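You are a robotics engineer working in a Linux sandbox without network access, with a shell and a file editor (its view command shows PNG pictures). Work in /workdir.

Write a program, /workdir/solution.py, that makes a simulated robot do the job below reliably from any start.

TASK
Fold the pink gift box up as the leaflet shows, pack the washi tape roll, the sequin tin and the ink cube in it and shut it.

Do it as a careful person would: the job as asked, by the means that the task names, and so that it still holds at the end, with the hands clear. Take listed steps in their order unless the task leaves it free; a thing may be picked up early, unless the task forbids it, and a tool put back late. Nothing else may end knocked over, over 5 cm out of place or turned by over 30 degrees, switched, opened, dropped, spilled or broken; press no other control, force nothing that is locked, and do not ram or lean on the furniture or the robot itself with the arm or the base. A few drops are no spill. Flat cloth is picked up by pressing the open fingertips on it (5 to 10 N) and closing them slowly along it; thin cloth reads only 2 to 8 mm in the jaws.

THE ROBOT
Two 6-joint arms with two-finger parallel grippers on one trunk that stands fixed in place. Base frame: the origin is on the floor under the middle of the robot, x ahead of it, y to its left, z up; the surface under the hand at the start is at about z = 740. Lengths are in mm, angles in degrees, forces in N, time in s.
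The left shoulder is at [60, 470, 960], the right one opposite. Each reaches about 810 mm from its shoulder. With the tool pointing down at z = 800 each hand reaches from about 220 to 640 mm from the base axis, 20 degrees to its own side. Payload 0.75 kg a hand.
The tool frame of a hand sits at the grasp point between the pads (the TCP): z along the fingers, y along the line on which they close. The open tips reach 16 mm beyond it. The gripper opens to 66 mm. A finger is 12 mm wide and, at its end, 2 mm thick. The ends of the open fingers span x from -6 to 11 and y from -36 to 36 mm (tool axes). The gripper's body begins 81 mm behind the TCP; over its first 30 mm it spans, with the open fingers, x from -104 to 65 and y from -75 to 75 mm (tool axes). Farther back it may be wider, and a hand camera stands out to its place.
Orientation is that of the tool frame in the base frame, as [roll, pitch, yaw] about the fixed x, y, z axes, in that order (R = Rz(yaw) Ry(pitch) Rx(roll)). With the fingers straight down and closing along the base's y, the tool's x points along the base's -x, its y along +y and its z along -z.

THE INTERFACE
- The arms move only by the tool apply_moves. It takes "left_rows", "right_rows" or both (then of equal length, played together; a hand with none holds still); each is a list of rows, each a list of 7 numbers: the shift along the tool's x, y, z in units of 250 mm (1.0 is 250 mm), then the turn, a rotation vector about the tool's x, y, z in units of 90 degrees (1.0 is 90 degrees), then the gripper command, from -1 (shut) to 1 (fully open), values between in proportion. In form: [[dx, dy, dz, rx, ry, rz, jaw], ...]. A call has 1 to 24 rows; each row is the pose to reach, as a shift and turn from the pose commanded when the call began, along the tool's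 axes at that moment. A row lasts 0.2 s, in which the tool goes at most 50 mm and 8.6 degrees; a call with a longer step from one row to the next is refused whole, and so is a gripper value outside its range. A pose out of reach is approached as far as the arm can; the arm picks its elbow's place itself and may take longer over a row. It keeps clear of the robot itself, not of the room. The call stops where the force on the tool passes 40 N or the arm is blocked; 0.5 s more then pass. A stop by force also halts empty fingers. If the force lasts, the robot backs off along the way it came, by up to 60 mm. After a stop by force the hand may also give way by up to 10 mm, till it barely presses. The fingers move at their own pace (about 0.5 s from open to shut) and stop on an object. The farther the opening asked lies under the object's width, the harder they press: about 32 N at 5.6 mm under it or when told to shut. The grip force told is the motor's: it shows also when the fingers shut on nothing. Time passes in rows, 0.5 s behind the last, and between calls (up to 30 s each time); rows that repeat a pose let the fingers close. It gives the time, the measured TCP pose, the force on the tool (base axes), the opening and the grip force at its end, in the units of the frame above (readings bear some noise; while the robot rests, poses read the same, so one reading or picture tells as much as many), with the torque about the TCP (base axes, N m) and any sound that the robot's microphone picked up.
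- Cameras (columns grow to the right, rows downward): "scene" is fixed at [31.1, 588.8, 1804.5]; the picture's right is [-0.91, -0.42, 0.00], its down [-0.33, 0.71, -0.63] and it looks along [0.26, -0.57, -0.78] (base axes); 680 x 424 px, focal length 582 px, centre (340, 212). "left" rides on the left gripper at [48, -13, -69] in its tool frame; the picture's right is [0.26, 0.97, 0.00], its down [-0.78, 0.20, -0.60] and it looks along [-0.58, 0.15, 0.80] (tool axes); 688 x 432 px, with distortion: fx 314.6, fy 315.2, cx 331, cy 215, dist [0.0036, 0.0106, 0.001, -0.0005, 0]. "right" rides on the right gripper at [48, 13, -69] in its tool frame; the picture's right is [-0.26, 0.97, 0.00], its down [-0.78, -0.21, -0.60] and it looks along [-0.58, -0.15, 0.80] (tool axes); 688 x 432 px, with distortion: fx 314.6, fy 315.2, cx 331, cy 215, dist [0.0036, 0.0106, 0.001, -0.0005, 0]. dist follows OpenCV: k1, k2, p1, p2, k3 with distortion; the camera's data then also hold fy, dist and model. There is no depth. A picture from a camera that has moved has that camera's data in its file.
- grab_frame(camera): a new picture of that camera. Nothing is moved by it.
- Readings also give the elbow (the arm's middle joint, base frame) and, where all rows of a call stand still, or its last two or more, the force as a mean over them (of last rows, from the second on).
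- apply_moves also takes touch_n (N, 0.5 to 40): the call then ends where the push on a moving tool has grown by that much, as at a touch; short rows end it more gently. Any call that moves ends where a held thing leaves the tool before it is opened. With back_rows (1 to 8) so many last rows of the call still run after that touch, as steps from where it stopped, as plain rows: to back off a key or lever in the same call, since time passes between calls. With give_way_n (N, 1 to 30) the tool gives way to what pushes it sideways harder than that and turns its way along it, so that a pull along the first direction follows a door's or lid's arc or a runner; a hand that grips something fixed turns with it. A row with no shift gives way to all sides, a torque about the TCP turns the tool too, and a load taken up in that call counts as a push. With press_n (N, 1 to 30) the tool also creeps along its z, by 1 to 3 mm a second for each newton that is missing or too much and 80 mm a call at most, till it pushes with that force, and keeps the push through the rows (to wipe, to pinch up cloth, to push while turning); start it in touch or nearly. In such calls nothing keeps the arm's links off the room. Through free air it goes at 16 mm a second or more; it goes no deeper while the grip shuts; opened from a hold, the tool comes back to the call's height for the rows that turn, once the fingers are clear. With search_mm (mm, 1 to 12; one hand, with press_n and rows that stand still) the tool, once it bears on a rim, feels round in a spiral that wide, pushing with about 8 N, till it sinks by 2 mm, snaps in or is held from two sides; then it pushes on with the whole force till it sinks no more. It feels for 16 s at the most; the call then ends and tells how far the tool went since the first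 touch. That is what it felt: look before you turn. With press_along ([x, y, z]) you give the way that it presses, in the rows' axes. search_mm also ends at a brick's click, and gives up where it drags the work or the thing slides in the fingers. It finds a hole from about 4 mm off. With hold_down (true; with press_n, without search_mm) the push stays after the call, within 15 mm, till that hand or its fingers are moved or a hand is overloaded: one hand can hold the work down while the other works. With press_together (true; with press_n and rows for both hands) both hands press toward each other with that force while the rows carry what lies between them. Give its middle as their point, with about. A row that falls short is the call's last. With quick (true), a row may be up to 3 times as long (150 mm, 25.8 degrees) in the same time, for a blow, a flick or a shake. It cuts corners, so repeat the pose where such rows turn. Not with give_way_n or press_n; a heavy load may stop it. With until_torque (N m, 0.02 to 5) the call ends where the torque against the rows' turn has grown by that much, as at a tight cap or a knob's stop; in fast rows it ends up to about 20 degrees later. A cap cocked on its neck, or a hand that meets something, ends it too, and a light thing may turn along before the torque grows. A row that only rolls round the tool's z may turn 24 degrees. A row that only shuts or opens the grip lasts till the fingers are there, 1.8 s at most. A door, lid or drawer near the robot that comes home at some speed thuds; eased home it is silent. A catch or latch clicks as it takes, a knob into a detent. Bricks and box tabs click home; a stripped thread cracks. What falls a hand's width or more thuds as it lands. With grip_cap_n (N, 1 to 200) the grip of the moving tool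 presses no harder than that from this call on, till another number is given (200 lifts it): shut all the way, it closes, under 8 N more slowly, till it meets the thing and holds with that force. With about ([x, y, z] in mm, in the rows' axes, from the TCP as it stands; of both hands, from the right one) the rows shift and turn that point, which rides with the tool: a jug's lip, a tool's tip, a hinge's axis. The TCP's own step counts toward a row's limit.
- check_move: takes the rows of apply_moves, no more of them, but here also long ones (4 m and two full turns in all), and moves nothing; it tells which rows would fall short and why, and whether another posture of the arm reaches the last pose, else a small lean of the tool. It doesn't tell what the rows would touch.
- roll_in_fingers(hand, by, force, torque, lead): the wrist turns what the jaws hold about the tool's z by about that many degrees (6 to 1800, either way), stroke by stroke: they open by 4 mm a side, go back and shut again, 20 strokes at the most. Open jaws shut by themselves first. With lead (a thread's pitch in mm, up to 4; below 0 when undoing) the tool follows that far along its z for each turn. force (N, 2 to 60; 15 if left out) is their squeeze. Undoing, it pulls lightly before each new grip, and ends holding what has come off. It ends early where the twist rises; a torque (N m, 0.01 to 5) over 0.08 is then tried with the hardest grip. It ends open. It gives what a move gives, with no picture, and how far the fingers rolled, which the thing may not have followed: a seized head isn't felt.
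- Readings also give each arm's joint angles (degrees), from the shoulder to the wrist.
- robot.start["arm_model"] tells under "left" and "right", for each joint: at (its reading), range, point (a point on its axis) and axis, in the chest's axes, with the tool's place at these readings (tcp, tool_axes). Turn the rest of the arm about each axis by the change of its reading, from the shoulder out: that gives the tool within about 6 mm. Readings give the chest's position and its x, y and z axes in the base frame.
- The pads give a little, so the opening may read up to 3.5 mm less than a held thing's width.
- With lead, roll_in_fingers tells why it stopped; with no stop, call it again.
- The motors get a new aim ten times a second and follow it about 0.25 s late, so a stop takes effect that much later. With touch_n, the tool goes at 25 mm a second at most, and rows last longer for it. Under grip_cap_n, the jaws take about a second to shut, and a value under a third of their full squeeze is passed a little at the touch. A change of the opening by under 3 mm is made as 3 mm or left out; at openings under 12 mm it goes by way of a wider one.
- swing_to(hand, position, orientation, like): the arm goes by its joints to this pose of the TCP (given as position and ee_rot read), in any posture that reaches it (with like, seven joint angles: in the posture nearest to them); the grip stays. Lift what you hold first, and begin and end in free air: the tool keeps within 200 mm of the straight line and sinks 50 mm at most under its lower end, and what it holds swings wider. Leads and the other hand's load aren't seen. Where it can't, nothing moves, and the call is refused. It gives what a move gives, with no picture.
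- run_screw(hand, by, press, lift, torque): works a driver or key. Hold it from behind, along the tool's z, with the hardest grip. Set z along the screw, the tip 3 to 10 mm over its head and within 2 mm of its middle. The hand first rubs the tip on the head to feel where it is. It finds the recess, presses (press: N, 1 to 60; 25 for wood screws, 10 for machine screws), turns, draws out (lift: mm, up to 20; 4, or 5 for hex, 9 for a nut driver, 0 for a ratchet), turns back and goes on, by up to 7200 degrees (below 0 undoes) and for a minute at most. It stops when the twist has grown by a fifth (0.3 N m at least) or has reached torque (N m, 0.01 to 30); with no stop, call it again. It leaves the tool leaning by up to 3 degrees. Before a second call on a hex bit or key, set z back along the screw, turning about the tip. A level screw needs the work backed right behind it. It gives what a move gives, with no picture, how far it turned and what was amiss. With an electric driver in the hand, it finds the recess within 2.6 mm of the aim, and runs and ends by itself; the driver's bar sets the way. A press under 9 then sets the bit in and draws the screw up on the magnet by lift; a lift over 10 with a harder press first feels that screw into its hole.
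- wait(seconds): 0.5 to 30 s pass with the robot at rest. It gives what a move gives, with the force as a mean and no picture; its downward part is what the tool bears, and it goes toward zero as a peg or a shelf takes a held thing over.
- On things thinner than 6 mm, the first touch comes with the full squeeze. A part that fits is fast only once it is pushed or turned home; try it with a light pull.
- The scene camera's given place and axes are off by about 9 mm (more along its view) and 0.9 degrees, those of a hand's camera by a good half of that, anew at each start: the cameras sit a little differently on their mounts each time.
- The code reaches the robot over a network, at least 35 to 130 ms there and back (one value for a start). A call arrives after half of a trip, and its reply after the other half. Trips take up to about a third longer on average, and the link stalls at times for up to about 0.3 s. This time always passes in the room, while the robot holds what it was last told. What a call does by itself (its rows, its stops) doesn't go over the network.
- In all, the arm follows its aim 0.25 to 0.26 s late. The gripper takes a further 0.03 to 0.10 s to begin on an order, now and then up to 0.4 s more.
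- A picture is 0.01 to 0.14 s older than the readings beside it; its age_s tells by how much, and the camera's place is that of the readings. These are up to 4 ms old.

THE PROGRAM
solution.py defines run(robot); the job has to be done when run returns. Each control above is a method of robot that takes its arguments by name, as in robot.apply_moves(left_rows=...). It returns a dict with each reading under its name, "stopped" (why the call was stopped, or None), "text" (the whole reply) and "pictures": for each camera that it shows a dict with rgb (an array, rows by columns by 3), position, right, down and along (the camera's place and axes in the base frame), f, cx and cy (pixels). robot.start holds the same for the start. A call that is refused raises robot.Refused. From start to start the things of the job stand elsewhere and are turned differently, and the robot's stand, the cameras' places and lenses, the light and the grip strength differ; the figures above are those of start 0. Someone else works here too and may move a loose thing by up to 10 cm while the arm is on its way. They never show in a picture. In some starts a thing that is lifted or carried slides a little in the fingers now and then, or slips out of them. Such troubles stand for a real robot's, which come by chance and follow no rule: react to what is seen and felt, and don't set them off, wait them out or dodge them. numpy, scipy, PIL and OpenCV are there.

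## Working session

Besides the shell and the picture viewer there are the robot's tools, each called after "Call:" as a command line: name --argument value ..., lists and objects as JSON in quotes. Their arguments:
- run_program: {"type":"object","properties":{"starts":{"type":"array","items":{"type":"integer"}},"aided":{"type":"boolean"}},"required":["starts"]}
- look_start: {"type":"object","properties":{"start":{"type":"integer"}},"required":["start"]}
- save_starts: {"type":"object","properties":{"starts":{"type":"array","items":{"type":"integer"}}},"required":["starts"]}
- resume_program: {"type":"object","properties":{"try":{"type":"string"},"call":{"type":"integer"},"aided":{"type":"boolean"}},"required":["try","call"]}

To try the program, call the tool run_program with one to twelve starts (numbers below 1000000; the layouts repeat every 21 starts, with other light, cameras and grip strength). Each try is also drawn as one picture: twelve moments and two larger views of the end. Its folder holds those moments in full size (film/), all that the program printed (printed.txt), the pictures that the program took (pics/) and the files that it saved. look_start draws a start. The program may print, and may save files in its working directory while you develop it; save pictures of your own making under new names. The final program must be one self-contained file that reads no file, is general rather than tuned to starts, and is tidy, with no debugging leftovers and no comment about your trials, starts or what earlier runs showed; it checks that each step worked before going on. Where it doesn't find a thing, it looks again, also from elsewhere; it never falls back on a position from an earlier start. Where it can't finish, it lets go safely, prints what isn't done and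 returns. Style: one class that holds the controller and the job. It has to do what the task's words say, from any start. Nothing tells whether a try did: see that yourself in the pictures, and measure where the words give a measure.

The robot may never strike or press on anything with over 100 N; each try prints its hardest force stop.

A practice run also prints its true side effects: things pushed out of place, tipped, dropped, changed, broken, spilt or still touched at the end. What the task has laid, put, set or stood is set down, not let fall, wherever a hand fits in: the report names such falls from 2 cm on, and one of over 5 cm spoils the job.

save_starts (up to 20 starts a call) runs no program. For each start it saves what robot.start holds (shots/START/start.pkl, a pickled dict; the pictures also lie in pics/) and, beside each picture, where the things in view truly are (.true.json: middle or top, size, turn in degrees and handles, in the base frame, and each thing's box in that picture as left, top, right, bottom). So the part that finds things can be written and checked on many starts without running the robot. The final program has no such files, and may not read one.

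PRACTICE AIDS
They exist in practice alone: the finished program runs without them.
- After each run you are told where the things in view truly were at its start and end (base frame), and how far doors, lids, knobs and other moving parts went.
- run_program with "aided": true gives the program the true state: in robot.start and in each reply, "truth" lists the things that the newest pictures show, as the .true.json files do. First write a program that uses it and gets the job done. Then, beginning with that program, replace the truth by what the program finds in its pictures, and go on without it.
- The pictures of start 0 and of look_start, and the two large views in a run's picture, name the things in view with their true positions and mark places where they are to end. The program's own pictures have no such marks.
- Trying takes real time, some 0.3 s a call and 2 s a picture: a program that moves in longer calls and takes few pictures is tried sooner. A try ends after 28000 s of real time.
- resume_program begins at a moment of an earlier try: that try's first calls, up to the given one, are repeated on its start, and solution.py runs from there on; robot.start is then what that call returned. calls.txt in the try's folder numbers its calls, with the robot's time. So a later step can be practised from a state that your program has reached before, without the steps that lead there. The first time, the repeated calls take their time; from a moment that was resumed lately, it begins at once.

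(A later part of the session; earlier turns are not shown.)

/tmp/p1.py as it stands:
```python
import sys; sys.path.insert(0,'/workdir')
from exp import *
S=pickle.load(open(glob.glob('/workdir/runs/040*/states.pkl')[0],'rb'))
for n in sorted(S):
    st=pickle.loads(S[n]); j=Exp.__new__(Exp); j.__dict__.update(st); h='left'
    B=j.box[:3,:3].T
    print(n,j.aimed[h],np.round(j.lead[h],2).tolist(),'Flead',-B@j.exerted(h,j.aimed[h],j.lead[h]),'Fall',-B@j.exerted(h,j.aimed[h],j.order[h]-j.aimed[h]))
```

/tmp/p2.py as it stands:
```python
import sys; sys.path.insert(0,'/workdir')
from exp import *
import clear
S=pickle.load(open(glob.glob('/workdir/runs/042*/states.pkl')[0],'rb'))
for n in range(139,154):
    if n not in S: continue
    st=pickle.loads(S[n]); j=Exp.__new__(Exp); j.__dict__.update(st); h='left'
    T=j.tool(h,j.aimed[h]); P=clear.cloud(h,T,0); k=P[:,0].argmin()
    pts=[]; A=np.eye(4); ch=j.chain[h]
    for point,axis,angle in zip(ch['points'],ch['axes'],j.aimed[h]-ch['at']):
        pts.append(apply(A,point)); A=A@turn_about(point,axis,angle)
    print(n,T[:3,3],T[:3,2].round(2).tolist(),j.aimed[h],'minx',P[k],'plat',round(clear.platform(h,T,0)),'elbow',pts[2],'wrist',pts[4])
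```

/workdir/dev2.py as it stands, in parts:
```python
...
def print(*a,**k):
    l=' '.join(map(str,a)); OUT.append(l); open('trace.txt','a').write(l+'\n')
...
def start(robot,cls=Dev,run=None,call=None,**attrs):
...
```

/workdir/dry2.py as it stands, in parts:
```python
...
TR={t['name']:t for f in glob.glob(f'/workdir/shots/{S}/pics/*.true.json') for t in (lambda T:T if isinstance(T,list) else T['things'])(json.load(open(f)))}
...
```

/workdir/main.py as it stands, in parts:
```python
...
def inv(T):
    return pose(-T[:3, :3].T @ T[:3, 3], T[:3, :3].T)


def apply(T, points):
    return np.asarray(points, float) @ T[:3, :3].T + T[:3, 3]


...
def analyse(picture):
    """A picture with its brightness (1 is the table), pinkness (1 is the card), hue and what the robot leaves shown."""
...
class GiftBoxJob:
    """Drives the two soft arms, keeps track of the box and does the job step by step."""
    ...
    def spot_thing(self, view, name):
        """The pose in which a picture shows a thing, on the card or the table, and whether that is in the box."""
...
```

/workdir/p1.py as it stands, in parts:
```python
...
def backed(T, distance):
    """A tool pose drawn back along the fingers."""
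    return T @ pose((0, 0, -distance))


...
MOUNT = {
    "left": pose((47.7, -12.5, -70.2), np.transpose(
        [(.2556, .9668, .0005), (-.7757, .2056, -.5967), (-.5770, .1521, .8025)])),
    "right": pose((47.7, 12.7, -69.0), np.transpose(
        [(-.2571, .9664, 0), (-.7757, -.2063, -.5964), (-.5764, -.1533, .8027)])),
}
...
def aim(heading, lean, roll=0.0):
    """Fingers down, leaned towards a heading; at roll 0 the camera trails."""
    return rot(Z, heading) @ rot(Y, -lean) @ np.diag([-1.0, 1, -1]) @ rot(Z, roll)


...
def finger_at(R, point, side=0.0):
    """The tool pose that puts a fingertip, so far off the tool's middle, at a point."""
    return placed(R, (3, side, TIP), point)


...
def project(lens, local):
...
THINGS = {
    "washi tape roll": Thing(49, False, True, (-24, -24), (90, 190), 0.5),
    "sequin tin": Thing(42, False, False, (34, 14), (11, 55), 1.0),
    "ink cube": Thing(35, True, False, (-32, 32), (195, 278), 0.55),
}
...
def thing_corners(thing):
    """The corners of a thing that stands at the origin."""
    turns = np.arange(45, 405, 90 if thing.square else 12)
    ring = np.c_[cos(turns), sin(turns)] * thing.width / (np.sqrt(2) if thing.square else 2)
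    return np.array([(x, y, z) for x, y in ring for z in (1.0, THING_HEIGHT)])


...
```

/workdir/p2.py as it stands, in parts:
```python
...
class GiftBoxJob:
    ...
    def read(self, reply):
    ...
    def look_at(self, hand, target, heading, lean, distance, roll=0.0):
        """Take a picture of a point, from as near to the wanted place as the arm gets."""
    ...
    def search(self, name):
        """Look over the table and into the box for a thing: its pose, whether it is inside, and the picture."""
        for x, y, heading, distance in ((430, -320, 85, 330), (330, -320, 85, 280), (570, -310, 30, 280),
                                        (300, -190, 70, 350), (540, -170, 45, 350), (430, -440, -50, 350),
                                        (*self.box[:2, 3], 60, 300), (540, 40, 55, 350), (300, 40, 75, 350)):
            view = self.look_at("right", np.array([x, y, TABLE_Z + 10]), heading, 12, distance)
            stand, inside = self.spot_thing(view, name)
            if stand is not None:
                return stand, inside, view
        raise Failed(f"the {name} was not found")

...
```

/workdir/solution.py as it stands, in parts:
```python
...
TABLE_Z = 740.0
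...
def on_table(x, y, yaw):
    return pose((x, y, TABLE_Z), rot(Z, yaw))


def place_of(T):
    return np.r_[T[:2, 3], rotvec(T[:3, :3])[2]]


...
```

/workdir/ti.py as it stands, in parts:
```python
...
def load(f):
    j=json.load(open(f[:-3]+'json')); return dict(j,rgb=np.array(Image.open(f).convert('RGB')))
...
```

```bash
cd /workdir && ls runs/101_start22/pics/*.png | tr '\n' ' '; cat runs/101_start22/printed.txt | tail -30; cat sheet.py; cat droptest.py | head -60
```

```text
runs/101_start22/pics/575_right.png runs/101_start22/pics/578_right.png runs/101_start22/pics/580_right.png runs/101_start22/pics/582_right.png runs/101_start22/pics/594_right.png runs/101_start22/pics/596_left.png runs/101_start22/pics/611_left.png runs/101_start22/pics/613_right.png runs/101_start22/pics/616_right.png runs/101_start22/pics/618_right.png runs/101_start22/pics/620_right.png runs/101_start22/pics/622_right.png runs/101_start22/pics/624_right.png runs/101_start22/pics/627_right.png runs/101_start22/pics/629_left.png runs/101_start22/pics/632_right.png runs/101_start22/pics/634_right.png runs/101_start22/pics/636_right.png runs/101_start22/pics/638_right.png runs/101_start22/pics/640_right.png runs/101_start22/pics/643_right.png runs/101_start22/pics/646_left.png runs/101_start22/pics/649_right.png runs/101_start22/pics/651_right.png runs/101_start22/pics/653_right.png runs/101_start22/pics/655_right.png runs/101_start22/pics/657_right.png runs/101_start22/pics/660_right.png runs/101_start22/pics/662_left.png runs/101_start22/pics/665_right.png runs/101_start22/pics/667_right.png runs/101_start22/pics/669_right.png runs/101_start22/pics/671_right.png runs/101_start22/pics/673_right.png runs/101_start22/pics/676_right.png runs/101_start22/pics/678_left.png runs/101_start22/pics/681_right.png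 runs/101_start22/pics/683_right.png runs/101_start22/pics/686_right.png runs/101_start22/pics/688_right.png runs/101_start22/pics/690_right.png runs/101_start22/pics/693_right.png runs/101_start22/pics/695_left.png real 299s cpu 16s ['Trying to pack the washi tape roll: the washi tape roll has moved.', '#634 t1278 pack the washi tape roll (from 618): [394  22 -12] ']
import sys,glob
from PIL import Image,ImageDraw
def sheet(fs,cols=2,scale=1,rot=False,out='/workdir/v/a.png',crop=None):
    ims=[]
    for f in fs:
        m=Image.open(f).convert('RGB') if isinstance(f,str) else Image.fromarray(f)
        if crop: m=m.crop(crop)
        if rot: m=m.rotate(180)
        m=m.resize((int(m.width*scale),int(m.height*scale)),Image.LANCZOS)
        if isinstance(f,str): ImageDraw.Draw(m).text((3,3),f.split('/')[-1],fill=(0,255,0))
        ims.append(m)
    w=max(m.width for m in ims);h=max(m.height for m in ims)
    W=Image.new('RGB',(w*cols,h*((len(ims)+cols-1)//cols)))
    for i,m in enumerate(ims): W.paste(m,((i%cols)*w,(i//cols)*h))
    W.save(out)
if __name__=='__main__':
    sheet(sys.argv[3:],int(sys.argv[1]),float(sys.argv[2]))
import sys; sys.path.insert(0,'/workdir')
from dev2 import *
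import dev2
PLAN=[0.5,None,0.42,None,0.58,None]
class Drop(Dev):
    def swing(s,hand,posture,opening,*then):
        f=PLAN.pop(0) if s.carrying and hand=='right' and PLAN else None
        if f is not None:
            way=[s.aimed[hand]]+s.route(hand,posture,s.opening(hand))
            Q=[q for a,b in zip(way,way[1:]) for q in np.linspace(a,b,20)]
            y=np.array([s.tool(hand,q)[1,3] for q in Q]); k=int(np.argmin(abs(y-(y[0]+f*(y[-1]-y[0])))))
            s.move(speed=175,**{hand:[Stop(q,jaw=0) for q in way[1:k//20+1]+[Q[k]]]})
            dev2.print('  DROP at',apply(inv(s.box)@s.tool(hand),(0,0,0)))
            s.move(rest=3,**{hand:[Stop(Q[k],jaw=66)]}); s.move(rest=3,**{hand:[Stop(Q[k],jaw=0)]})
        Dev.swing(s,hand,posture,opening,*then)
    def report(s,tag,*a):
        Dev.report(s,tag,*a)
        dev2.print('    truth',{n[:4]:(apply(inv(s.box),np.array(t['centre'])+np.r_[s.gauge[:2],0]).round().astype(int).tolist(),t.get('tilt'),s.robot.n-t['n']) for n,t in s.robot.truth.items() if n in THINGS})
def run(robot):
    start(robot,Drop,run='081_start22',call=517,most=6,limit=2600,until=('shut the lid',))
```

```bash
cd /workdir && python3 sheet.py 2 0.8 runs/101_start22/pics/{613_right,622_right,624_right,627_right}.png
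```

```text
(no output)
```

View /workdir/v/a.png

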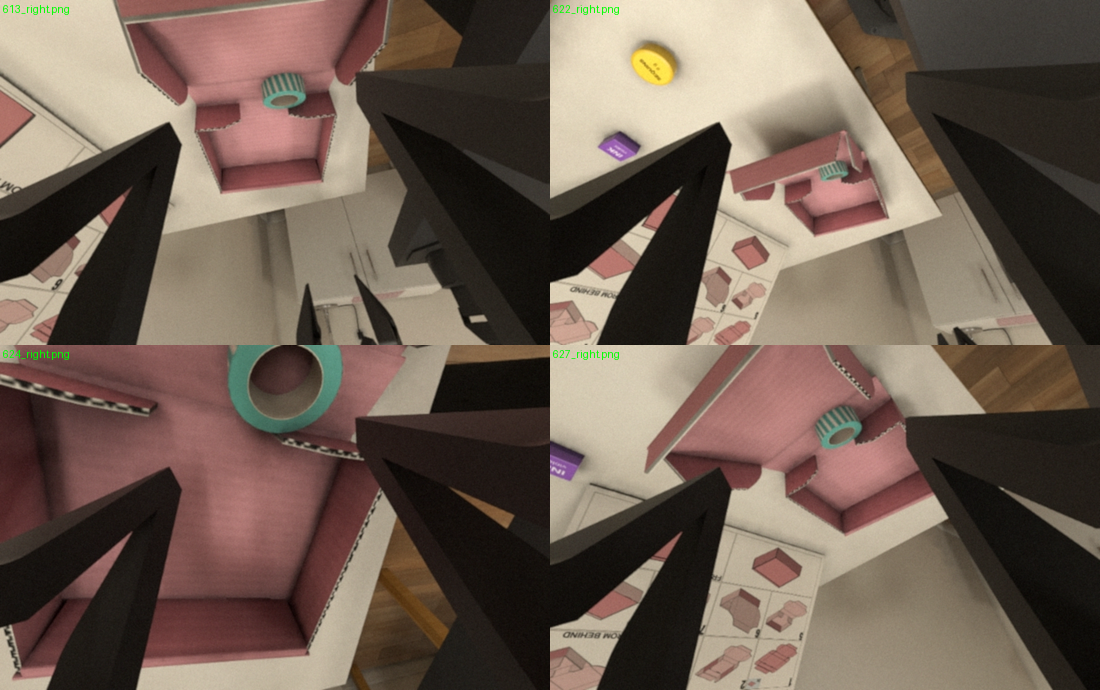

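```bash
cd /workdir && cat t6.py; cat dev2.py; sed -n 30,60p dry2.py; ls runs/101_start22; sed -n 600,643p p1.py
```

```text
import pickle,glob,sys,numpy as np
from main import *
np.set_printoptions(precision=1,suppress=True)
from collections import Counter
for d in sys.argv[1:]:
    L=pickle.load(open(d+'/log.pkl','rb')); C={c[0]:c for c in pickle.load(open(d+'/calls.pkl','rb'))}
    S=pickle.load(open(d+'/states.pkl','rb')); g=pickle.loads(list(S.values())[-1])['gauge']
    out=[]
    for l in L:
        st=[f for f,_ in C[l['n']][6]]
        if 'pack' not in st: continue
        j=GiftBoxJob.__new__(GiftBoxJob); j.box,j.angles=l['box'],l['angles']; j.camera=lambda v:l['cam']
        v=analyse(l['view'])
        for n in THINGS:
            T,inside=j.spot_thing(v,n); t=l['truth'].get(n)
            if T is not None and t is not None:
                e=apply(T,(0,0,10))-np.array(t['centre'])-np.r_[g[:2],0]
                out.append((l['n'],n[:4],'in' if inside else 'back' if T[2,2]<.99 else 'table',np.linalg.norm(e),e))
    print(d[5:],dict(Counter(o[2] for o in out)),'median',round(np.median([o[3] for o in out]),1),[(o[0],o[1],o[2],o[4]) for o in out if o[3]>8 or o[2]=='back'][:5])
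"""dev wrapper: logs estimates against the truth, saves states for resuming"""
import pickle,time,glob,sys,traceback
import main
from main import *
np.set_printoptions(precision=1,suppress=True,linewidth=200)
import builtins; OUT=[]
def print(*a,**k):
    l=' '.join(map(str,a)); OUT.append(l); open('trace.txt','a').write(l+'\n')
main.print=print
TN={n:'pink gift box '+{'front':'front wall','rim':'wall top','inner':'inner wall','back':'back wall','flap':'lid flap'}.get(n,n).replace(' wing',' lid wing').replace('near','right').replace('far','left') for n in CREASES}
def sh(n): return {'front':'FW','rim':'RIM','inner':'IN','back':'BW','lid':'LID','flap':'FLAP'}.get(n) or n[0]+''.join(w[0].upper() for w in n.split()[1:])
class Wrap:
    def __init__(s,r,n=0): s.r=r; s.start=r.start; s.Refused=r.Refused; s.n=n; s.truth={}; s.got(r.start)
    def got(s,o):
        T=o.get('truth')
        if T is not None:
            for t in (T if isinstance(T,list) else T['things']): s.truth[t['name']]=dict(t,n=s.n)
    def __getattr__(s,k):
        f=getattr(s.r,k)
        def g(**a):
            t=time.time(); s.n+=1; o=f(**a); s.got(o); CALLS.append((s.n,k,time.time()-t,o.get('clock'),{x:y for x,y in o.items() if x not in('pictures','truth')},{x:y for x,y in a.items() if not x.endswith('rows')},[(f.name,f.lineno) for f in traceback.extract_stack() if f.filename.endswith('main.py')][2:])); return o
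        return g
STATES={}; LOG=[]; CALLS=[]
class Dev(GiftBoxJob):
    last={}; watch=()
    def true_angles(s,since=0): return {n:s.robot.truth[TN[n]]['now'] for n in CREASES if TN[n] in s.robot.truth and s.robot.truth[TN[n]]['n']>=since}
    def true_place(s):
        t=s.robot.truth.get('pink gift box')
        return None if t is None else np.r_[t['centre'][:2],t['yaw']%360-180]
    def note(s): STATES[s.robot.n]=pickle.dumps({k:v for k,v in s.__dict__.items() if k not in('robot','reply','q')})
    def dump(s): pickle.dump(LOG,open('log.pkl','wb')); pickle.dump(STATES,open('states.pkl','wb')); pickle.dump(CALLS,open('calls.pkl','wb'))
    def look(s,h):
        v=GiftBoxJob.look(s,h); v['n']=s.robot.n
        LOG.append(dict(n=s.robot.n,view={k:x for k,x in v.items() if k not in('light','shown','votes','hue','saturation','layers','coarse')},cam=s.camera(v),box=s.box,angles=dict(s.angles),truth=dict(s.robot.truth),tools={k:s.tool(k) for k in HANDS}))
        return v
    def fit(s,views,creases=(),lost=False,base="floor"):
        LOG[-1]['fit']=([v['n'] for v in views],tuple(creases))
        ok=GiftBoxJob.fit(s,views,creases,lost,base)
        if not ok: print(f'  #{s.robot.n} FIT FAILED',s.true_place(),place_of(s.box))
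        return ok
    def calibrate(s,views):
        t=time.time(); ok=GiftBoxJob.calibrate(s,views); tp=s.true_place()
        s.gauge=np.zeros(3) if tp is None else place_of(s.box)-tp
        print(f'#{s.robot.n} cal',ok,place_of(s.box),'gauge',s.gauge,'offs',*s.offset.values(),f'{time.time()-t:.0f}s'); return ok
    def report(s,tag,creases=(),since=0):
        T=s.true_angles(since); tp=s.true_place(); out=[]
        for n in CREASES:
            t=T.get(n)
            if n in creases or (t is not None and (abs(t-s.angles[n])>4 or abs(t-s.last.get(n,0))>3)):
                out.append(f"{sh(n)}{s.angles[n]:.0f}"+(f"({t:.0f})" if t is not None else ''))
        s.last={**s.last,**T}
        d='' if tp is None else place_of(s.box)-tp-s.gauge
        d='' if tp is None or np.abs(d).max()<2.5 else f'ERR{d}'
        print(f"#{s.robot.n} t{s.reply['clock']:.0f} {tag}:",place_of(s.box).round().astype(int),d,*out)
    most=4
    def take(s,title,creases,action):
        if s.tries[title]>=s.most or s.reply['clock']>s.limit: raise SystemExit
        s.note(); n0=s.robot.n; s.title=title
        try: GiftBoxJob.take(s,title,creases,action)
        finally: s.report(f'{title} (from {n0})',creases,s.robot.n-6)
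        if title.startswith('pack'): print('   packed',{k[:4]:v for k,v in s.packed.items()},'true',{n[:4]:apply(inv(s.box),np.array(s.robot.truth[n]['centre'])+np.r_[s.gauge[:2],0]) for n in THINGS if n in s.robot.truth})
        s.note()
        if title in s.until: raise SystemExit
    until=(); limit=1e9
    def back_off(s):
        print(f'  at #{s.robot.n}',[f'{f.name}:{f.lineno}' for f in traceback.extract_tb(sys.exc_info()[2])[1:4]])
        GiftBoxJob.back_off(s)
    def tell(s,tag,h,cam=None):
        n=s.robot.n; r=s.reply; b=s.box[:3,:3].T
        if cam=='scene': s.robot.grab_frame(camera=cam)
        elif cam: s.look(cam)
        T=s.true_angles(n+1); out=[f'{sh(k)}{t:.0f}' for k,t in T.items() if abs(t-s.last.get(k,0))>1.2]; s.last={**s.last,**{k:t for k,t in T.items() if abs(t-s.last.get(k,0))>1.2}}
        print(f'  #{n}',tag,h[0],apply(inv(s.box)@s.tool(h),(3,0,TIP)).round().astype(int).tolist(),'F',(b@r[h+'_contact_force']).round().astype(int).tolist(),'op',r[h+'_opening'],round(r[h+'_grip_force']),*out,*([s.true_place(),s.robot.truth['pink gift box']['tilt']] if cam else []),*[l for l in r['text'].split('\n') if 'heard' in l])
    def move(s,*a,**k):
        try: GiftBoxJob.move(s,*a,**k)
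        finally:
            f=sys._getframe(1)
            if f.f_code.co_name in s.watch:
                for h in HANDS:
                    if h in k: s.tell(f'{f.f_code.co_name}:{f.f_lineno}',h,(h if s.watch[f.f_code.co_name]=='own' else s.watch[f.f_code.co_name]) if h==[x for x in HANDS if x in k][-1] else None)
def start(robot,cls=Dev,run=None,call=None,**attrs):
    if run is None: j=cls(Wrap(robot))
    else:
        j=cls.__new__(cls); j.robot=Wrap(robot,call); j.q={}
        j.__dict__.update(pickle.loads(pickle.load(open(glob.glob(f'/workdir/runs/{run}*/states.pkl')[0],'rb'))[call]))
        c=j.clicks; j.read(robot.start); j.clicks=c; j.until=(); j.watch=()
    j.__dict__.update(attrs); t=time.time()
    try: j.work()
    except SystemExit: pass
    finally: j.dump(); builtins.print(f'real {time.time()-t:.0f}s cpu {time.process_time():.0f}s',[l[:110] for l in OUT if l[0]!=' '][-2:])
    def opening(s,h):
        if s.jaw[h]>=6: return s.jaw[h]
        fs=[f.function for f in I.stack()[1:6]]
        if h=='left' and (s.handle is not None or 'take_front' in fs or 'seat_tabs' in fs): return 8.7
        if 'pinch_up' in fs: return 45
        if 'overbend_wing' in fs: return 35
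        if h=='right' and s.title.startswith('pack') : return THINGS[s.title[9:]].width-2
        return 0
    def look(s,h): return dict(hand=h,q=s.q[h],opening=66)
    def fit(s,views,creases=(),lost=False,base=0): return True
    def calibrate(s,v): return True
    def crowding(s,*a): return 0
    def spot_thing(s,v,name):
        if name not in TR: return np.array([340,-320,0.]),False
        return np.r_[TR[name]['centre'][:2],TR[name]['yaw']],False
    def take_stock(s):
        GiftBoxJob.take_stock(s); s.packed[s.title[9:]]=np.array(THINGS[s.title[9:]].spot)
    def take(s,title,creases,action):
        s.title,s.creases=title,creases; print('--',title,place_of(s.box).round()) if '-v' in sys.argv else 0
        GiftBoxJob.take(s,title,creases,action)
        if 'roll' in title: s.clicks=2
        if 'push the' in title: s.angles[creases[0]]=92
        if seed and ('slide' in title or s.clicks<2):
            s.box=on_table(*(place_of(s.box)+rng.uniform(-1,1,3)*((9,9,3) if s.clicks<2 else (4,4,2))))
            if s.handle is not None: s.handle=inv(s.box)@s.tool('left')
    def route(s,h,goal,op):
        way=GiftBoxJob.route(s,h,goal,op); return way
    def plan(s,h,path,speed):
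        steps=GiftBoxJob.plan(s,h,path,speed); o=OTHER[h]; W={}; other=clear.cloud(o,s.tool(o,s.aimed[o]),s.jaw[o])
        w=where(); free=w.startswith('swing')
        for q,_,_,jaw in steps[::2]+steps[-1:]:
calls.pkl
calls.txt
film
film.png
log.pkl
pics
printed.txt
solution.py
states.pkl
trace.txt
def thing_corners(thing):
    """The corners of a thing that stands at the origin."""
    turns = np.arange(45, 405, 90 if thing.square else 12)
    ring = np.c_[cos(turns), sin(turns)] * thing.width / (np.sqrt(2) if thing.square else 2)
    return np.array([(x, y, z) for x, y in ring for z in (1.0, THING_HEIGHT)])


def patches(view, thing):
    """The whole patches of a thing's hue, for several least saturations: their convex outline and their mask."""
    hued = (view["hue"] > thing.hues[0]) & (view["hue"] < thing.hues[1])
    for share in (0.5, 0.32, 0.7):
        mask = np.uint8(hued & (view["saturation"] > share * thing.saturation))
        mask = cv2.morphologyEx(mask, cv2.MORPH_OPEN, np.ones((2, 2)))
        mask = cv2.morphologyEx(mask, cv2.MORPH_CLOSE, np.ones((5, 5)))
        for contour in cv2.findContours(mask, cv2.RETR_EXTERNAL, cv2.CHAIN_APPROX_SIMPLE)[0]:
            if contour.min() > 0 and (contour.max(0) < np.flip(mask.shape) - 1).all():
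                yield cv2.convexHull(contour)[:, 0] - 0.5, np.float32(mask)


def find_thing(view, camera, thing):
    """The place (x, y, yaw) of a thing that stands on the plane z = 0, or None."""
    ways = np.c_[cos(np.arange(0, 360, 15)), sin(np.arange(0, 360, 15))]
    corners, best = thing_corners(thing), (0.55, None)
    core = [(x, y, THING_HEIGHT) for x in (-8, 0, 8) for y in (-8, 0, 8)]
    for hull, mask in patches(view, thing):
        middle = (hull.min(0) + hull.max(0)) / 2
        ray = camera[:3, :3] @ np.r_[(middle - (view["cx"], view["cy"])) / view["f"], 1]
        depth = (THING_HEIGHT / 2 - camera[2, 3]) / min(ray[2], -1e-3)
        if depth > 520 or not 0.5 < np.ptp(hull, axis=0).max() * depth / view["f"] / thing.width < 2.2:
            continue

        def errors(place):
            pixels = project(view, apply(inv(camera) @ on_plane(*place), corners))
            return ((pixels @ ways.T).max(0) - (hull @ ways.T).max(0) - 0.5) * depth / view["f"]

        for yaw in (0, 30, 60) if thing.square else (0,):
            start = np.r_[(camera[:3, 3] + depth * ray)[:2], yaw]
            place = least_squares(lambda p: np.r_[softened(errors(p), 1.5), (p - start) / 40], start).x
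            error = errors(place)
            quality = np.mean(1 / (1 + (error / (1.5 + depth / 200)) ** 2))
            hollow = sample(mask, project(view, apply(inv(camera) @ on_plane(*place), core))).mean() < 0.3
            if error.min() > -3 - depth / 100 and hollow == thing.hollow and quality > best[0]:
                best = (quality, place)
    return best[1]
```

```bash
cd /workdir && cat > t7.py <<'E'
import pickle,glob,sys,numpy as np
from main import *
np.set_printoptions(precision=1,suppress=True)
d=sys.argv[1]
L=pickle.load(open(d+'/log.pkl','rb'))
S=pickle.load(open(d+'/states.pkl','rb')); g=pickle.loads(list(S.values())[-1])['gauge']
for l in L:
    if not int(sys.argv[2])<=l['n']<=int(sys.argv[3]): continue
    j=GiftBoxJob.__new__(GiftBoxJob); j.box,j.angles=l['box'],l['angles']; j.camera=lambda v:l['cam']
    v=analyse(l['view']); n='washi tape roll'
    T,inside=j.spot_thing(v,n); t=l['truth'].get(n)
    c=np.array(t['centre'])+np.r_[g[:2],0]
    print(l['n'],v['hand'],'back',round(l['angles']['back']),'true',apply(inv(j.box),c),t.get('tilt'),None if T is None else (inside,apply(inv(j.box)@T,(0,0,10))))
E
python3 t7.py runs/101_start22 600 660; tail -12 runs/101_start22/trace.txt
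```

```text
600 right back 28 true [-22.3 -89.9  25. ] 152 (False, array([-22.2, -87.1,  23. ]))
602 left back 28 true [-22.3 -89.9  25. ] 152 (False, array([-21.8, -96.8,  28.2]))
605 right back 27 true [-23.4 -90.6  25. ] 152 None
607 right back 27 true [-23.4 -90.6  25. ] 152 None
609 right back 27 true [-23.4 -90.6  25. ] 152 None
611 right back 27 true [-23.4 -90.6  25. ] 152 (False, array([-20.8, -74.1,  15.7]))
613 right back 27 true [-23.4 -90.6  25. ] 152 None
616 right back 27 true [-23.4 -90.6  25. ] 152 (False, array([-23.2, -87.4,  22.4]))
618 left back 27 true [-23.4 -90.6  25. ] 152 (False, array([-23. , -98.1,  27.9]))
621 right back 27 true [-23.3 -90.3  25. ] 152 None
623 right back 27 true [-23.3 -90.3  25. ] 152 None
625 right back 27 true [-23.3 -90.3  25. ] 152 None
627 right back 27 true [-23.3 -90.3  25. ] 152 (False, array([-19.7, -71.8,  14.6]))
629 right back 27 true [-23.3 -90.3  25. ] 152 None
632 right back 27 true [-23.3 -90.3  25. ] 152 (False, array([-23.1, -87.3,  22.5]))
634 left back 27 true [-23.3 -90.3  25. ] 152 (False, array([-23.1, -97.8,  27.8]))
    truth {'wash': ([-23, -91, 25], 152, 0), 'sequ': ([100, -341, 10], 0, 0), 'ink ': ([249, -271, 10], 0, 0)}
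   packed {} true {'wash': array([-23.4, -90.6,  25. ]), 'sequ': array([ 100.3, -341.1,   10. ]), 'ink ': array([ 248.8, -271.2,   10. ])}
Trying to pack the washi tape roll: the washi tape roll has moved.
  at #613 ['<lambda>:1778', 'pack:1601']
#618 t1251 pack the washi tape roll (from 602): [394  21 -12] 
    truth {'wash': ([-23, -90, 25], 152, 0), 'sequ': ([101, -341, 10], 0, 0), 'ink ': ([249, -271, 10], 0, 0)}
   packed {} true {'wash': array([-23.3, -90.3,  25. ]), 'sequ': array([ 100.5, -340.7,   10. ]), 'ink ': array([ 249.1, -270.7,   10. ])}
Trying to pack the washi tape roll: the washi tape roll has moved.
  at #629 ['<lambda>:1778', 'pack:1601']
#634 t1278 pack the washi tape roll (from 618): [394  22 -12] 
    truth {'wash': ([-23, -90, 25], 152, 0), 'sequ': ([101, -341, 10], 0, 0), 'ink ': ([249, -271, 10], 0, 0)}
   packed {} true {'wash': array([-23.2, -90.4,  25. ]), 'sequ': array([ 100.6, -340.9,   10. ]), 'ink ': array([ 249.1, -270.9,   10. ])}
```

```bash
cd /workdir && python3 - <<'E'
s=open('p2.py').read()
old=s[s.index("        for x, y, heading, distance in ((430, -320, 85, 330)"):s.index("            view = self.look_at(\"right\", np.array([x, y, TABLE_Z + 10])")]
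new='''        x, y, yaw = place_of(self.box)
        looks = [(430, -320, 85, 330), (330, -320, 85, 280), (570, -310, 30, 280), (300, -190, 70, 350),
                 (540, -170, 45, 350), (430, -440, -50, 350), (x, y, 60, 300), (540, 40, 55, 350), (300, 40, 75, 350)]
        if self.tries[f"pack the {name}"]:  # it may have slipped into the box
            looks.insert(0, (x, y, yaw + 110, 350))
        for x, y, heading, distance in looks:
'''
s=s.replace(old,new)
open('p2.py','w').write(s)
s=open('dry2.py').read()
s=s.replace("return np.array([340,-320,0.]),False","return on_table(340,-320,0.),False").replace("return np.r_[TR[name]['centre'][:2],TR[name]['yaw']],False","return on_table(*TR[name]['centre'][:2],TR[name]['yaw']),False")
open('dry2.py','w').write(s)
E
./build.sh; cat build.sh; cp droptest.py solution.py; (timeout 500 python3 dry2.py 3 0 | tail -15)
```

```text
#!/bin/bash
cd /workdir && cat p1.py p2.py > main.py && python -c "import main" && awk 'length>120{print FILENAME": "FNR": "length}' main.py
! stand the near side up | stand_side:1214 l [('body/', 7)]
! fold the flap in | turn_leaf:1476 r [('cam/near wing', 0)]
! fold the flap in | turn_leaf:1479 r [('cam/near wing', 0)]
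The box is folded, packed and shut.
dry ok 970 s 368 calls
```

Call:
resume_program --try "081_start22" --call 517 --aided true

```text
start 22: the program ran to its end; ended at 1480 s after 240 calls; force stops 1, the hardest at 42 N; side effects: none; picture: runs/102_start22/film.png
truly, at the start (base frame, mm): pink gift box middle [397.0, 3.0, 741.0], turned -162.0 degrees; washi tape roll middle [291.0, -288.0, 750.0], turned -82.0 degrees; pink gift box inside top [398.0, 1.0, 743.0], turned -162.0 degrees; sequin tin middle [419.0, -334.0, 750.0], turned -103.0 degrees; ink cube middle [579.0, -297.0, 750.0], turned -101.0 degrees; price board middle [409.0, -487.0, 777.0], turned -90.0 degrees; ball nut middle [329.0, -455.0, 752.0], turned -90.0 degrees; header sign middle [489.0, -487.0, 779.0], turned -90.0 degrees; ball nut middle [329.0, -519.0, 752.0], turned -90.0 degrees; stand post middle [574.0, -452.0, 835.0], turned -90.0 degrees; parts holder middle [492.0, -487.0, 752.0], turned -90.0 degrees; pink gift box lid flap middle [480.0, -252.0, 741.0], turned to 0.0 degrees (shut 90.0, open 0.0); pink gift box right lid wing middle [366.0, -203.0, 741.0], turned to 0.0 degrees (shut 90.0, open 0.0); stand post middle [574.0, -522.0, 835.0], turned -90.0 degrees; pink gift box right side middle [298.0, -29.0, 741.0], turned to 0.0 degrees (shut 90.0, open 0.0); pink gift box right front ear middle [268.0, 63.0, 741.0], turned to -0.0 degrees (shut 90.0, open 0.0)
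truly, at the end (base frame, mm): pink gift box middle [396.0, 31.0, 741.0], turned 168.0 degrees; pink gift box wall top middle [410.0, 98.0, 787.0], turned to 88.0 degrees (shut 90.0, open 0.0); pink gift box lid flap middle [408.0, 89.0, 781.0], turned to 90.1 degrees (shut 90.0, open 0.0); pink gift box front wall middle [411.0, 101.0, 764.0], turned to 89.3 degrees (shut 90.0, open 0.0); pink gift box inner wall middle [409.0, 94.0, 765.0], turned to 91.1 degrees (shut 90.0, open 0.0); pink gift box right back ear middle [327.0, -25.0, 763.0], turned to 89.4 degrees (shut 90.0, open 0.0); pink gift box lid middle [394.0, 23.0, 793.0], turned to 87.8 degrees (shut 90.0, open 0.0); pink gift box back wall middle [381.0, -41.0, 764.0], turned to 86.7 degrees (shut 90.0, open 0.0); pink gift box right front ear middle [359.0, 108.0, 763.0], turned to 89.6 degrees (shut 90.0, open 0.0); pink gift box left lid wing middle [469.0, 12.0, 776.0], turned to 95.1 degrees (shut 90.0, open 0.0); pink gift box right lid wing middle [321.0, 43.0, 776.0], turned to 95.6 degrees (shut 90.0, open 0.0); pink gift box left side middle [475.0, 14.0, 764.0], turned to 91.1 degrees (shut 90.0, open 0.0); pink gift box right side middle [317.0, 47.0, 764.0], turned to 91.4 degrees (shut 90.0, open 0.0); leaflet middle [716.0, -63.0, 873.0], turned -91.0 degrees; ball nut middle [329.0, -455.0, 752.0], turned -90.0 degrees; price board middle [409.0, -487.0, 777.0], turned -90.0 degrees
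truly, parts that move: pink gift box lid flap turns from 90 (shut) to 0 (open) degrees: 0 at the start, 0 to 100.9 on the way, 90.1 at the end; pink gift box right lid wing turns from 90 (shut) to 0 (open) degrees: 0 at the start, 0 to 95.8 on the way, 95.6 at the end; pink gift box right side turns from 90 (shut) to 0 (open) degrees: 0 at the start, 0 to 91.5 on the way, 91.4 at the end; pink gift box right front ear turns from 90 (shut) to 0 (open) degrees: -0 at the start, -0 to 89.6 on the way, 89.6 at the end; pink gift box lid turns from 90 (shut) to 0 (open) degrees: 7.5 at the start, 5.2 to 87.9 on the way, 87.8 at the end; pink gift box left lid wing turns from 90 (shut) to 0 (open) degrees: 95.3 at the start, 95.1 to 95.3 on the way, 95.1 at the end; pink gift box wall top turns from 90 (shut) to 0 (open) degrees: 86.8 at the start, 85.4 to 88.9 on the way, 88 at the end; pink gift box front wall turns from 90 (shut) to 0 (open) degrees: 89.4 at the start, 89.3 to 90.6 on the way, 89.3 at the end
real 664s cpu 22s ['#720 t1406 pack the ink cube (from 691): [398  19 -12] ', '#757 t1480 shut the lid (from 720): [396  30 -12]  BW88(87) LID87(88) FLAP110(90) fBE95(89) nBE96(89)']
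```

```bash
cd /workdir && cp main_088.py solution.py; cat runs/102_start22/trace.txt
```

```text
  DROP at [ -33.4 -182.7  246. ]
Trying to pack the washi tape roll: the washi tape roll slipped from the fingers.
  at #539 ['<lambda>:1781', 'pack:1617', 'set_down:1559']
  #544 FIT FAILED [393.  18. -13.] [394.4  24.2 -11.9]
  #544 FIT FAILED [393.  18. -13.] [394.4  24.2 -11.9]
#544 t1120 pack the washi tape roll (from 517): [394  19 -12]  BW29(29)
    truth {'wash': ([-30, -141, 59], 175, 0), 'sequ': ([103, -307, 143], 0, 0), 'ink ': ([251, -244, 108], 0, 0)}
   packed {} true {'wash': array([ -29.7, -141.5,   58.5]), 'sequ': array([ 103.2, -306.5,  143.1]), 'ink ': array([ 251.2, -244.4,  108.2])}
Trying to slide the box to pack it: stopped in row 3 (left hand): the force on the tool passed its limit at 42 N (the readings are from after the stop); the commanded pose is now the measured one.
  at #555 ['<lambda>:1776', 'slide_to:1427', 'settle:856']
#560 t1150 slide the box to pack it (from 544): [394  21 -12]  BW28(28) LID6(6)
    truth {'wash': ([-29, -93, 26], 151, 0), 'sequ': ([100, -341, 10], 0, 0), 'ink ': ([249, -271, 10], 0, 0)}
Trying to pack the washi tape roll: the washi tape roll has moved.
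  at #573 ['<lambda>:1781', 'pack:1604']
#578 t1178 pack the washi tape roll (from 560): [395  20 -12] 
    truth {'wash': ([-30, -92, 26], 151, 0), 'sequ': ([98, -340, 10], 0, 0), 'ink ': ([247, -271, 10], 0, 0)}
   packed {} true {'wash': array([-29.8, -92. ,  26. ]), 'sequ': array([  98.2, -339.9,   10. ]), 'ink ': array([ 247.1, -270.7,   10. ])}
Trying to pack the washi tape roll: the washi tape roll has moved.
  at #583 ['<lambda>:1781', 'pack:1604']
#588 t1196 pack the washi tape roll (from 578): [395  20 -12] 
    truth {'wash': ([-30, -92, 26], 151, 0), 'sequ': ([98, -340, 10], 0, 0), 'ink ': ([247, -271, 10], 0, 0)}
   packed {} true {'wash': array([-29.6, -92.4,  26. ]), 'sequ': array([  98.4, -340.3,   10. ]), 'ink ': array([ 247.3, -271.1,   10. ])}
#611 t1232 pack the washi tape roll (from 588): [395  20 -12] 
    truth {'wash': ([-24, -26, 13], 180, 0), 'sequ': ([98, -340, 10], 0, 0), 'ink ': ([247, -271, 10], 0, 0)}
   packed {'wash': array([-24.5, -24.5])} true {'wash': array([-24.1, -26.5,  13. ]), 'sequ': array([  98.5, -339.9,   10. ]), 'ink ': array([ 247.3, -270.6,   10. ])}
  DROP at [ 130.5 -172.4  132.3]
Trying to pack the sequin tin: the sequin tin slipped from the fingers.
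  at #629 ['<lambda>:1781', 'pack:1617', 'set_down:1559']
#634 t1272 pack the sequin tin (from 611): [395  20 -12] 
    truth {'wash': ([-24, -26, 13], 180, 0), 'sequ': ([132, -175, 10], 0, 0), 'ink ': ([248, -270, 10], 0, 0)}
   packed {'wash': array([-24.5, -24.5])} true {'wash': array([-24. , -26.5,  13. ]), 'sequ': array([ 132.3, -175.2,   10. ]), 'ink ': array([ 247.6, -270.4,   10. ])}
#661 t1315 pack the sequin tin (from 634): [398  20 -12] 
    truth {'wash': ([-26, -27, 13], 180, 0), 'sequ': ([31, 11, 13], 0, 0), 'ink ': ([243, -272, 10], 0, 0)}
   packed {'wash': array([-22.4, -24.2]), 'sequ': array([36.5, 16.3])} true {'wash': array([-25.8, -27.2,  13. ]), 'sequ': array([30.5, 11.1, 13. ]), 'ink ': array([ 242.8, -271.5,   10. ])}
  DROP at [130.9 -92.7  95.7]
Trying to pack the ink cube: the ink cube slipped from the fingers.
  at #686 ['<lambda>:1781', 'pack:1617', 'set_down:1559']
#691 t1361 pack the ink cube (from 661): [398  19 -12] 
    truth {'wash': ([-26, -27, 13], 180, 0), 'sequ': ([31, 11, 13], 0, 0), 'ink ': ([135, -101, 10], 0, 0)}
   packed {'wash': array([-22.4, -24.2]), 'sequ': array([36.5, 16.3])} true {'wash': array([-25.8, -27. ,  13. ]), 'sequ': array([30.5, 11.3, 13. ]), 'ink ': array([ 134.7, -100.7,   10. ])}
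#720 t1406 pack the ink cube (from 691): [398  19 -12] 
    truth {'wash': ([-26, -26, 13], 180, 0), 'sequ': ([31, 11, 13], 0, 0), 'ink ': ([-31, 27, 13], 0, 0)}
   packed {'wash': array([-26.5, -24.1]), 'sequ': array([32.7, 16.1]), 'ink ': array([-31.7,  31. ])} true {'wash': array([-26.4, -26.4,  13. ]), 'sequ': array([30.9, 11.5, 13. ]), 'ink ': array([-30.6,  26.9,  13. ])}
#757 t1480 shut the lid (from 720): [396  30 -12]  BW88(87) LID87(88) FLAP110(90) fBE95(89) nBE96(89)
    truth {'wash': ([-25, -28, 13], 180, 0), 'sequ': ([31, 12, 13], 0, 0), 'ink ': ([-32, 28, 13], 0, 0)}
```

```bash
cd /workdir && python3 t7.py runs/102_start22 560 600; ls runs/102_start22/pics/*.png | tr '\n' ' ' | sed 's#runs/102_start22/pics/##g'
```

```text
560 right back 29 true [-28.9 -97.   26. ] 151 (False, array([-30. , -95.2,  28. ]))
563 right back 28 true [-28.8 -93.   26. ] 151 None
565 right back 28 true [-28.8 -93.   26. ] 151 None
567 right back 28 true [-28.8 -93.   26. ] 151 None
569 right back 28 true [-28.8 -93.   26. ] 151 None
571 right back 28 true [-28.8 -93.   26. ] 151 (False, array([-25.4, -74.4,  16.1]))
573 right back 28 true [-28.8 -93.   26. ] 151 None
576 right back 28 true [-28.8 -93.   26. ] 151 (False, array([-28.7, -89.4,  24.3]))
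578 left back 28 true [-28.8 -93.   26. ] 151 (False, array([-28.4, -99.3,  29.6]))
581 right back 28 true [-29.8 -92.   26. ] 151 (False, array([-32.6, -87.7,  23. ]))
583 right back 28 true [-29.8 -92.   26. ] 151 None
586 right back 28 true [-29.8 -92.   26. ] 151 (False, array([-29.5, -88.1,  23.3]))
588 left back 28 true [-29.8 -92.   26. ] 151 (False, array([-29.9, -99.1,  29. ]))
591 right back 27 true [-29.6 -92.4  26. ] 151 (False, array([-31.3, -88.3,  22.9]))
593 right back 27 true [-29.6 -92.4  26. ] 151 (False, array([-29.8, -91.1,  24.3]))
575_right.png 578_right.png 580_right.png 582_right.png 600_right.png 602_left.png 617_left.png 619_right.png 622_right.png 624_right.png 626_right.png 628_right.png 630_right.png 632_right.png 635_right.png 637_left.png 640_right.png 642_right.png 645_right.png 648_left.png 651_right.png 653_right.png 667_right.png 669_right.png 671_left.png 674_right.png 676_right.png 693_right.png 695_left.png 698_right.png 700_right.png 702_right.png 718_right.png 720_right.png 722_left.png 725_right.png 727_right.png 730_right.png 732_right.png 751_right.png 753_left.png 756_right.png 758_right.png 760_right.png 779_right.png 781_right.png 783_left.png 819_right.png 821_left.png 
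```

```bash
cd /workdir && python3 sheet.py 2 0.8 runs/102_start22/pics/{640_right,642_right,651_right,653_right}.png
```

```text
(no output)
```

View /workdir/v/a.png

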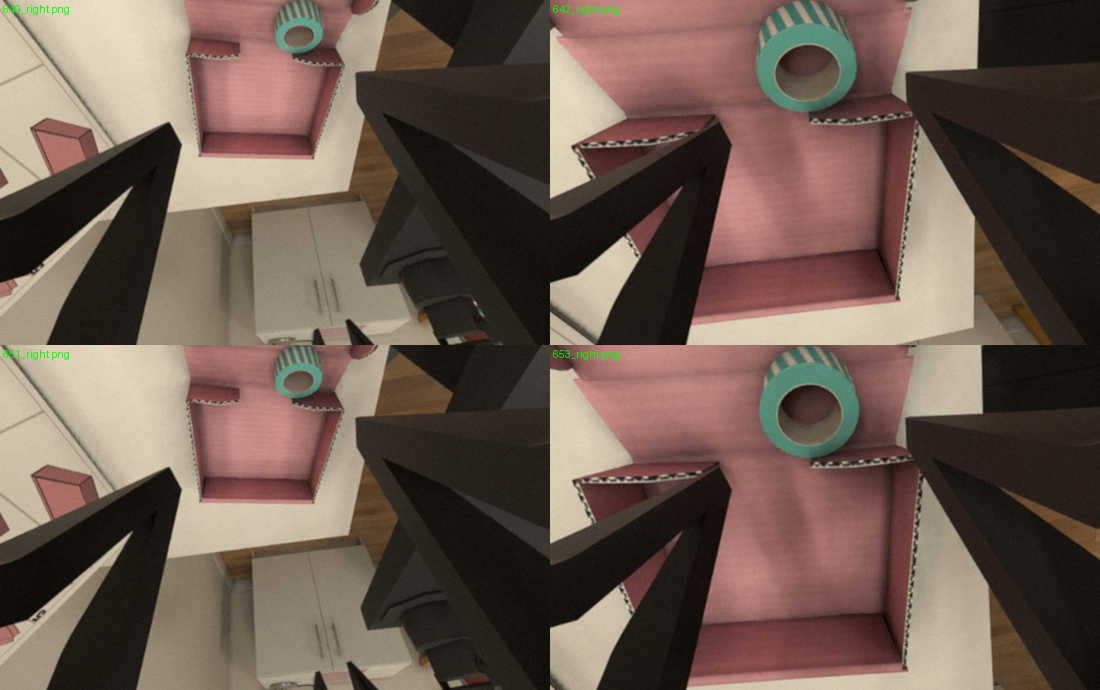

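```bash
cd /workdir && grep -n "def viewpoint" -A12 p1.py; grep -n "^THINGS" -B6 -A8 p1.py; python3 - <<'E'
from main import *
import pickle
np.set_printoptions(precision=1,suppress=True)
st=pickle.load(open('shots/3/start.pkl','rb'))
v=st['pictures']['right']
for name,th in THINGS.items():
  for lean in (12,20,28,36):
    for back in (55,):
        T=backed(finger_at(aim(0,lean),(2,0,6)),back)
        cam=T@MOUNT['right']
        px=project(analyse(v),apply(inv(cam),thing_corners(th)))
        print(name,lean,back,px.min(0),px.max(0))
E
```

```text
182:def viewpoint(hand, target, R, distance):
183-    """The tool pose that shows a target in the part of the picture that the fingers leave clear."""
184-    return placed(R, MOUNT[hand][:3, 3] + distance * unit([-0.36, 0.1 * SIGN[hand], 0.93]), target)
185-
186-
187-def finger_points(sides=(-1, 1)):
188-    """Points on the shut fingers, or on one, in the tool frame; the first is the middle of the tips."""
189-    return np.array([(3, 0, TIP)] + [
190-        (x, side * y, TIP - u) for u in range(0, 40, 2) for side in sides
191-        for x in (-2 - 0.19 * u, 8.1 + 0.21 * u) for y in (0.3, 1.6 + 0.43 * u)])
192-
193-
194-def finger_outline(opening):
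586-
587-
588-# ---------------------------------------------------------------- the things to pack
589-
590-# Its width, its shape, its spot on the box's floor, its range of hues and its usual saturation.
591-Thing = namedtuple("Thing", "width square hollow spot hues saturation")
592:THINGS = {
593-    "washi tape roll": Thing(49, False, True, (-24, -24), (90, 190), 0.5),
594-    "sequin tin": Thing(42, False, False, (34, 14), (11, 55), 1.0),
595-    "ink cube": Thing(35, True, False, (-32, 32), (195, 278), 0.55),
596-}
597-THING_HEIGHT = 20.0
598-
599-
600-def thing_corners(thing):
washi tape roll 12 55 [269.2  42.7] [389.2 170.5]
washi tape roll 20 55 [271.   45.1] [389.6 168.9]
washi tape roll 28 55 [271.2  49.1] [389.8 166.6]
washi tape roll 36 55 [270.8  54.5] [390.2 163.7]
sequin tin 12 55 [278.1  52.1] [380.7 164.6]
sequin tin 20 55 [279.8  54.1] [381.2 163.8]
sequin tin 28 55 [279.3  57.4] [381.5 162.3]
sequin tin 36 55 [279.   61.9] [381.8 160.2]
ink cube 12 55 [273.4  50.6] [377.8 166.1]
ink cube 20 55 [275.1  52.1] [377.6 165.8]
ink cube 28 55 [275.1  54.7] [377.2 164.7]
ink cube 36 55 [274.9  58.4] [376.7 162.9]
```

```bash
cd /workdir && python3 - <<'E'
s=open('p2.py').read()
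old='''        if self.tries[f"pack the {name}"]:  # it may have slipped into the box
            looks.insert(0, (x, y, yaw + 110, 350))
'''
new='''        if self.tries[f"pack the {name}"]:  # it may have slipped into the box or onto its back wall
            looks.insert(0, (x, y - 55, yaw + 110, 350))
'''
assert old in s
open('p2.py','w').write(s.replace(old,new))
E
./build.sh; for s in 3 8 14; do timeout 170 python3 dry2.py $s 1 | tail -2 & done; wait; cp main.py solution.py; cp main.py main_103.py; cp p1.py p1_103.py; cp p2.py p2_103.py
```

```text
The box is folded, packed and shut.
dry ok 1092 s 414 calls
The box is folded, packed and shut.
dry ok 1095 s 417 calls
The box is folded, packed and shut.
dry ok 1095 s 415 calls
```

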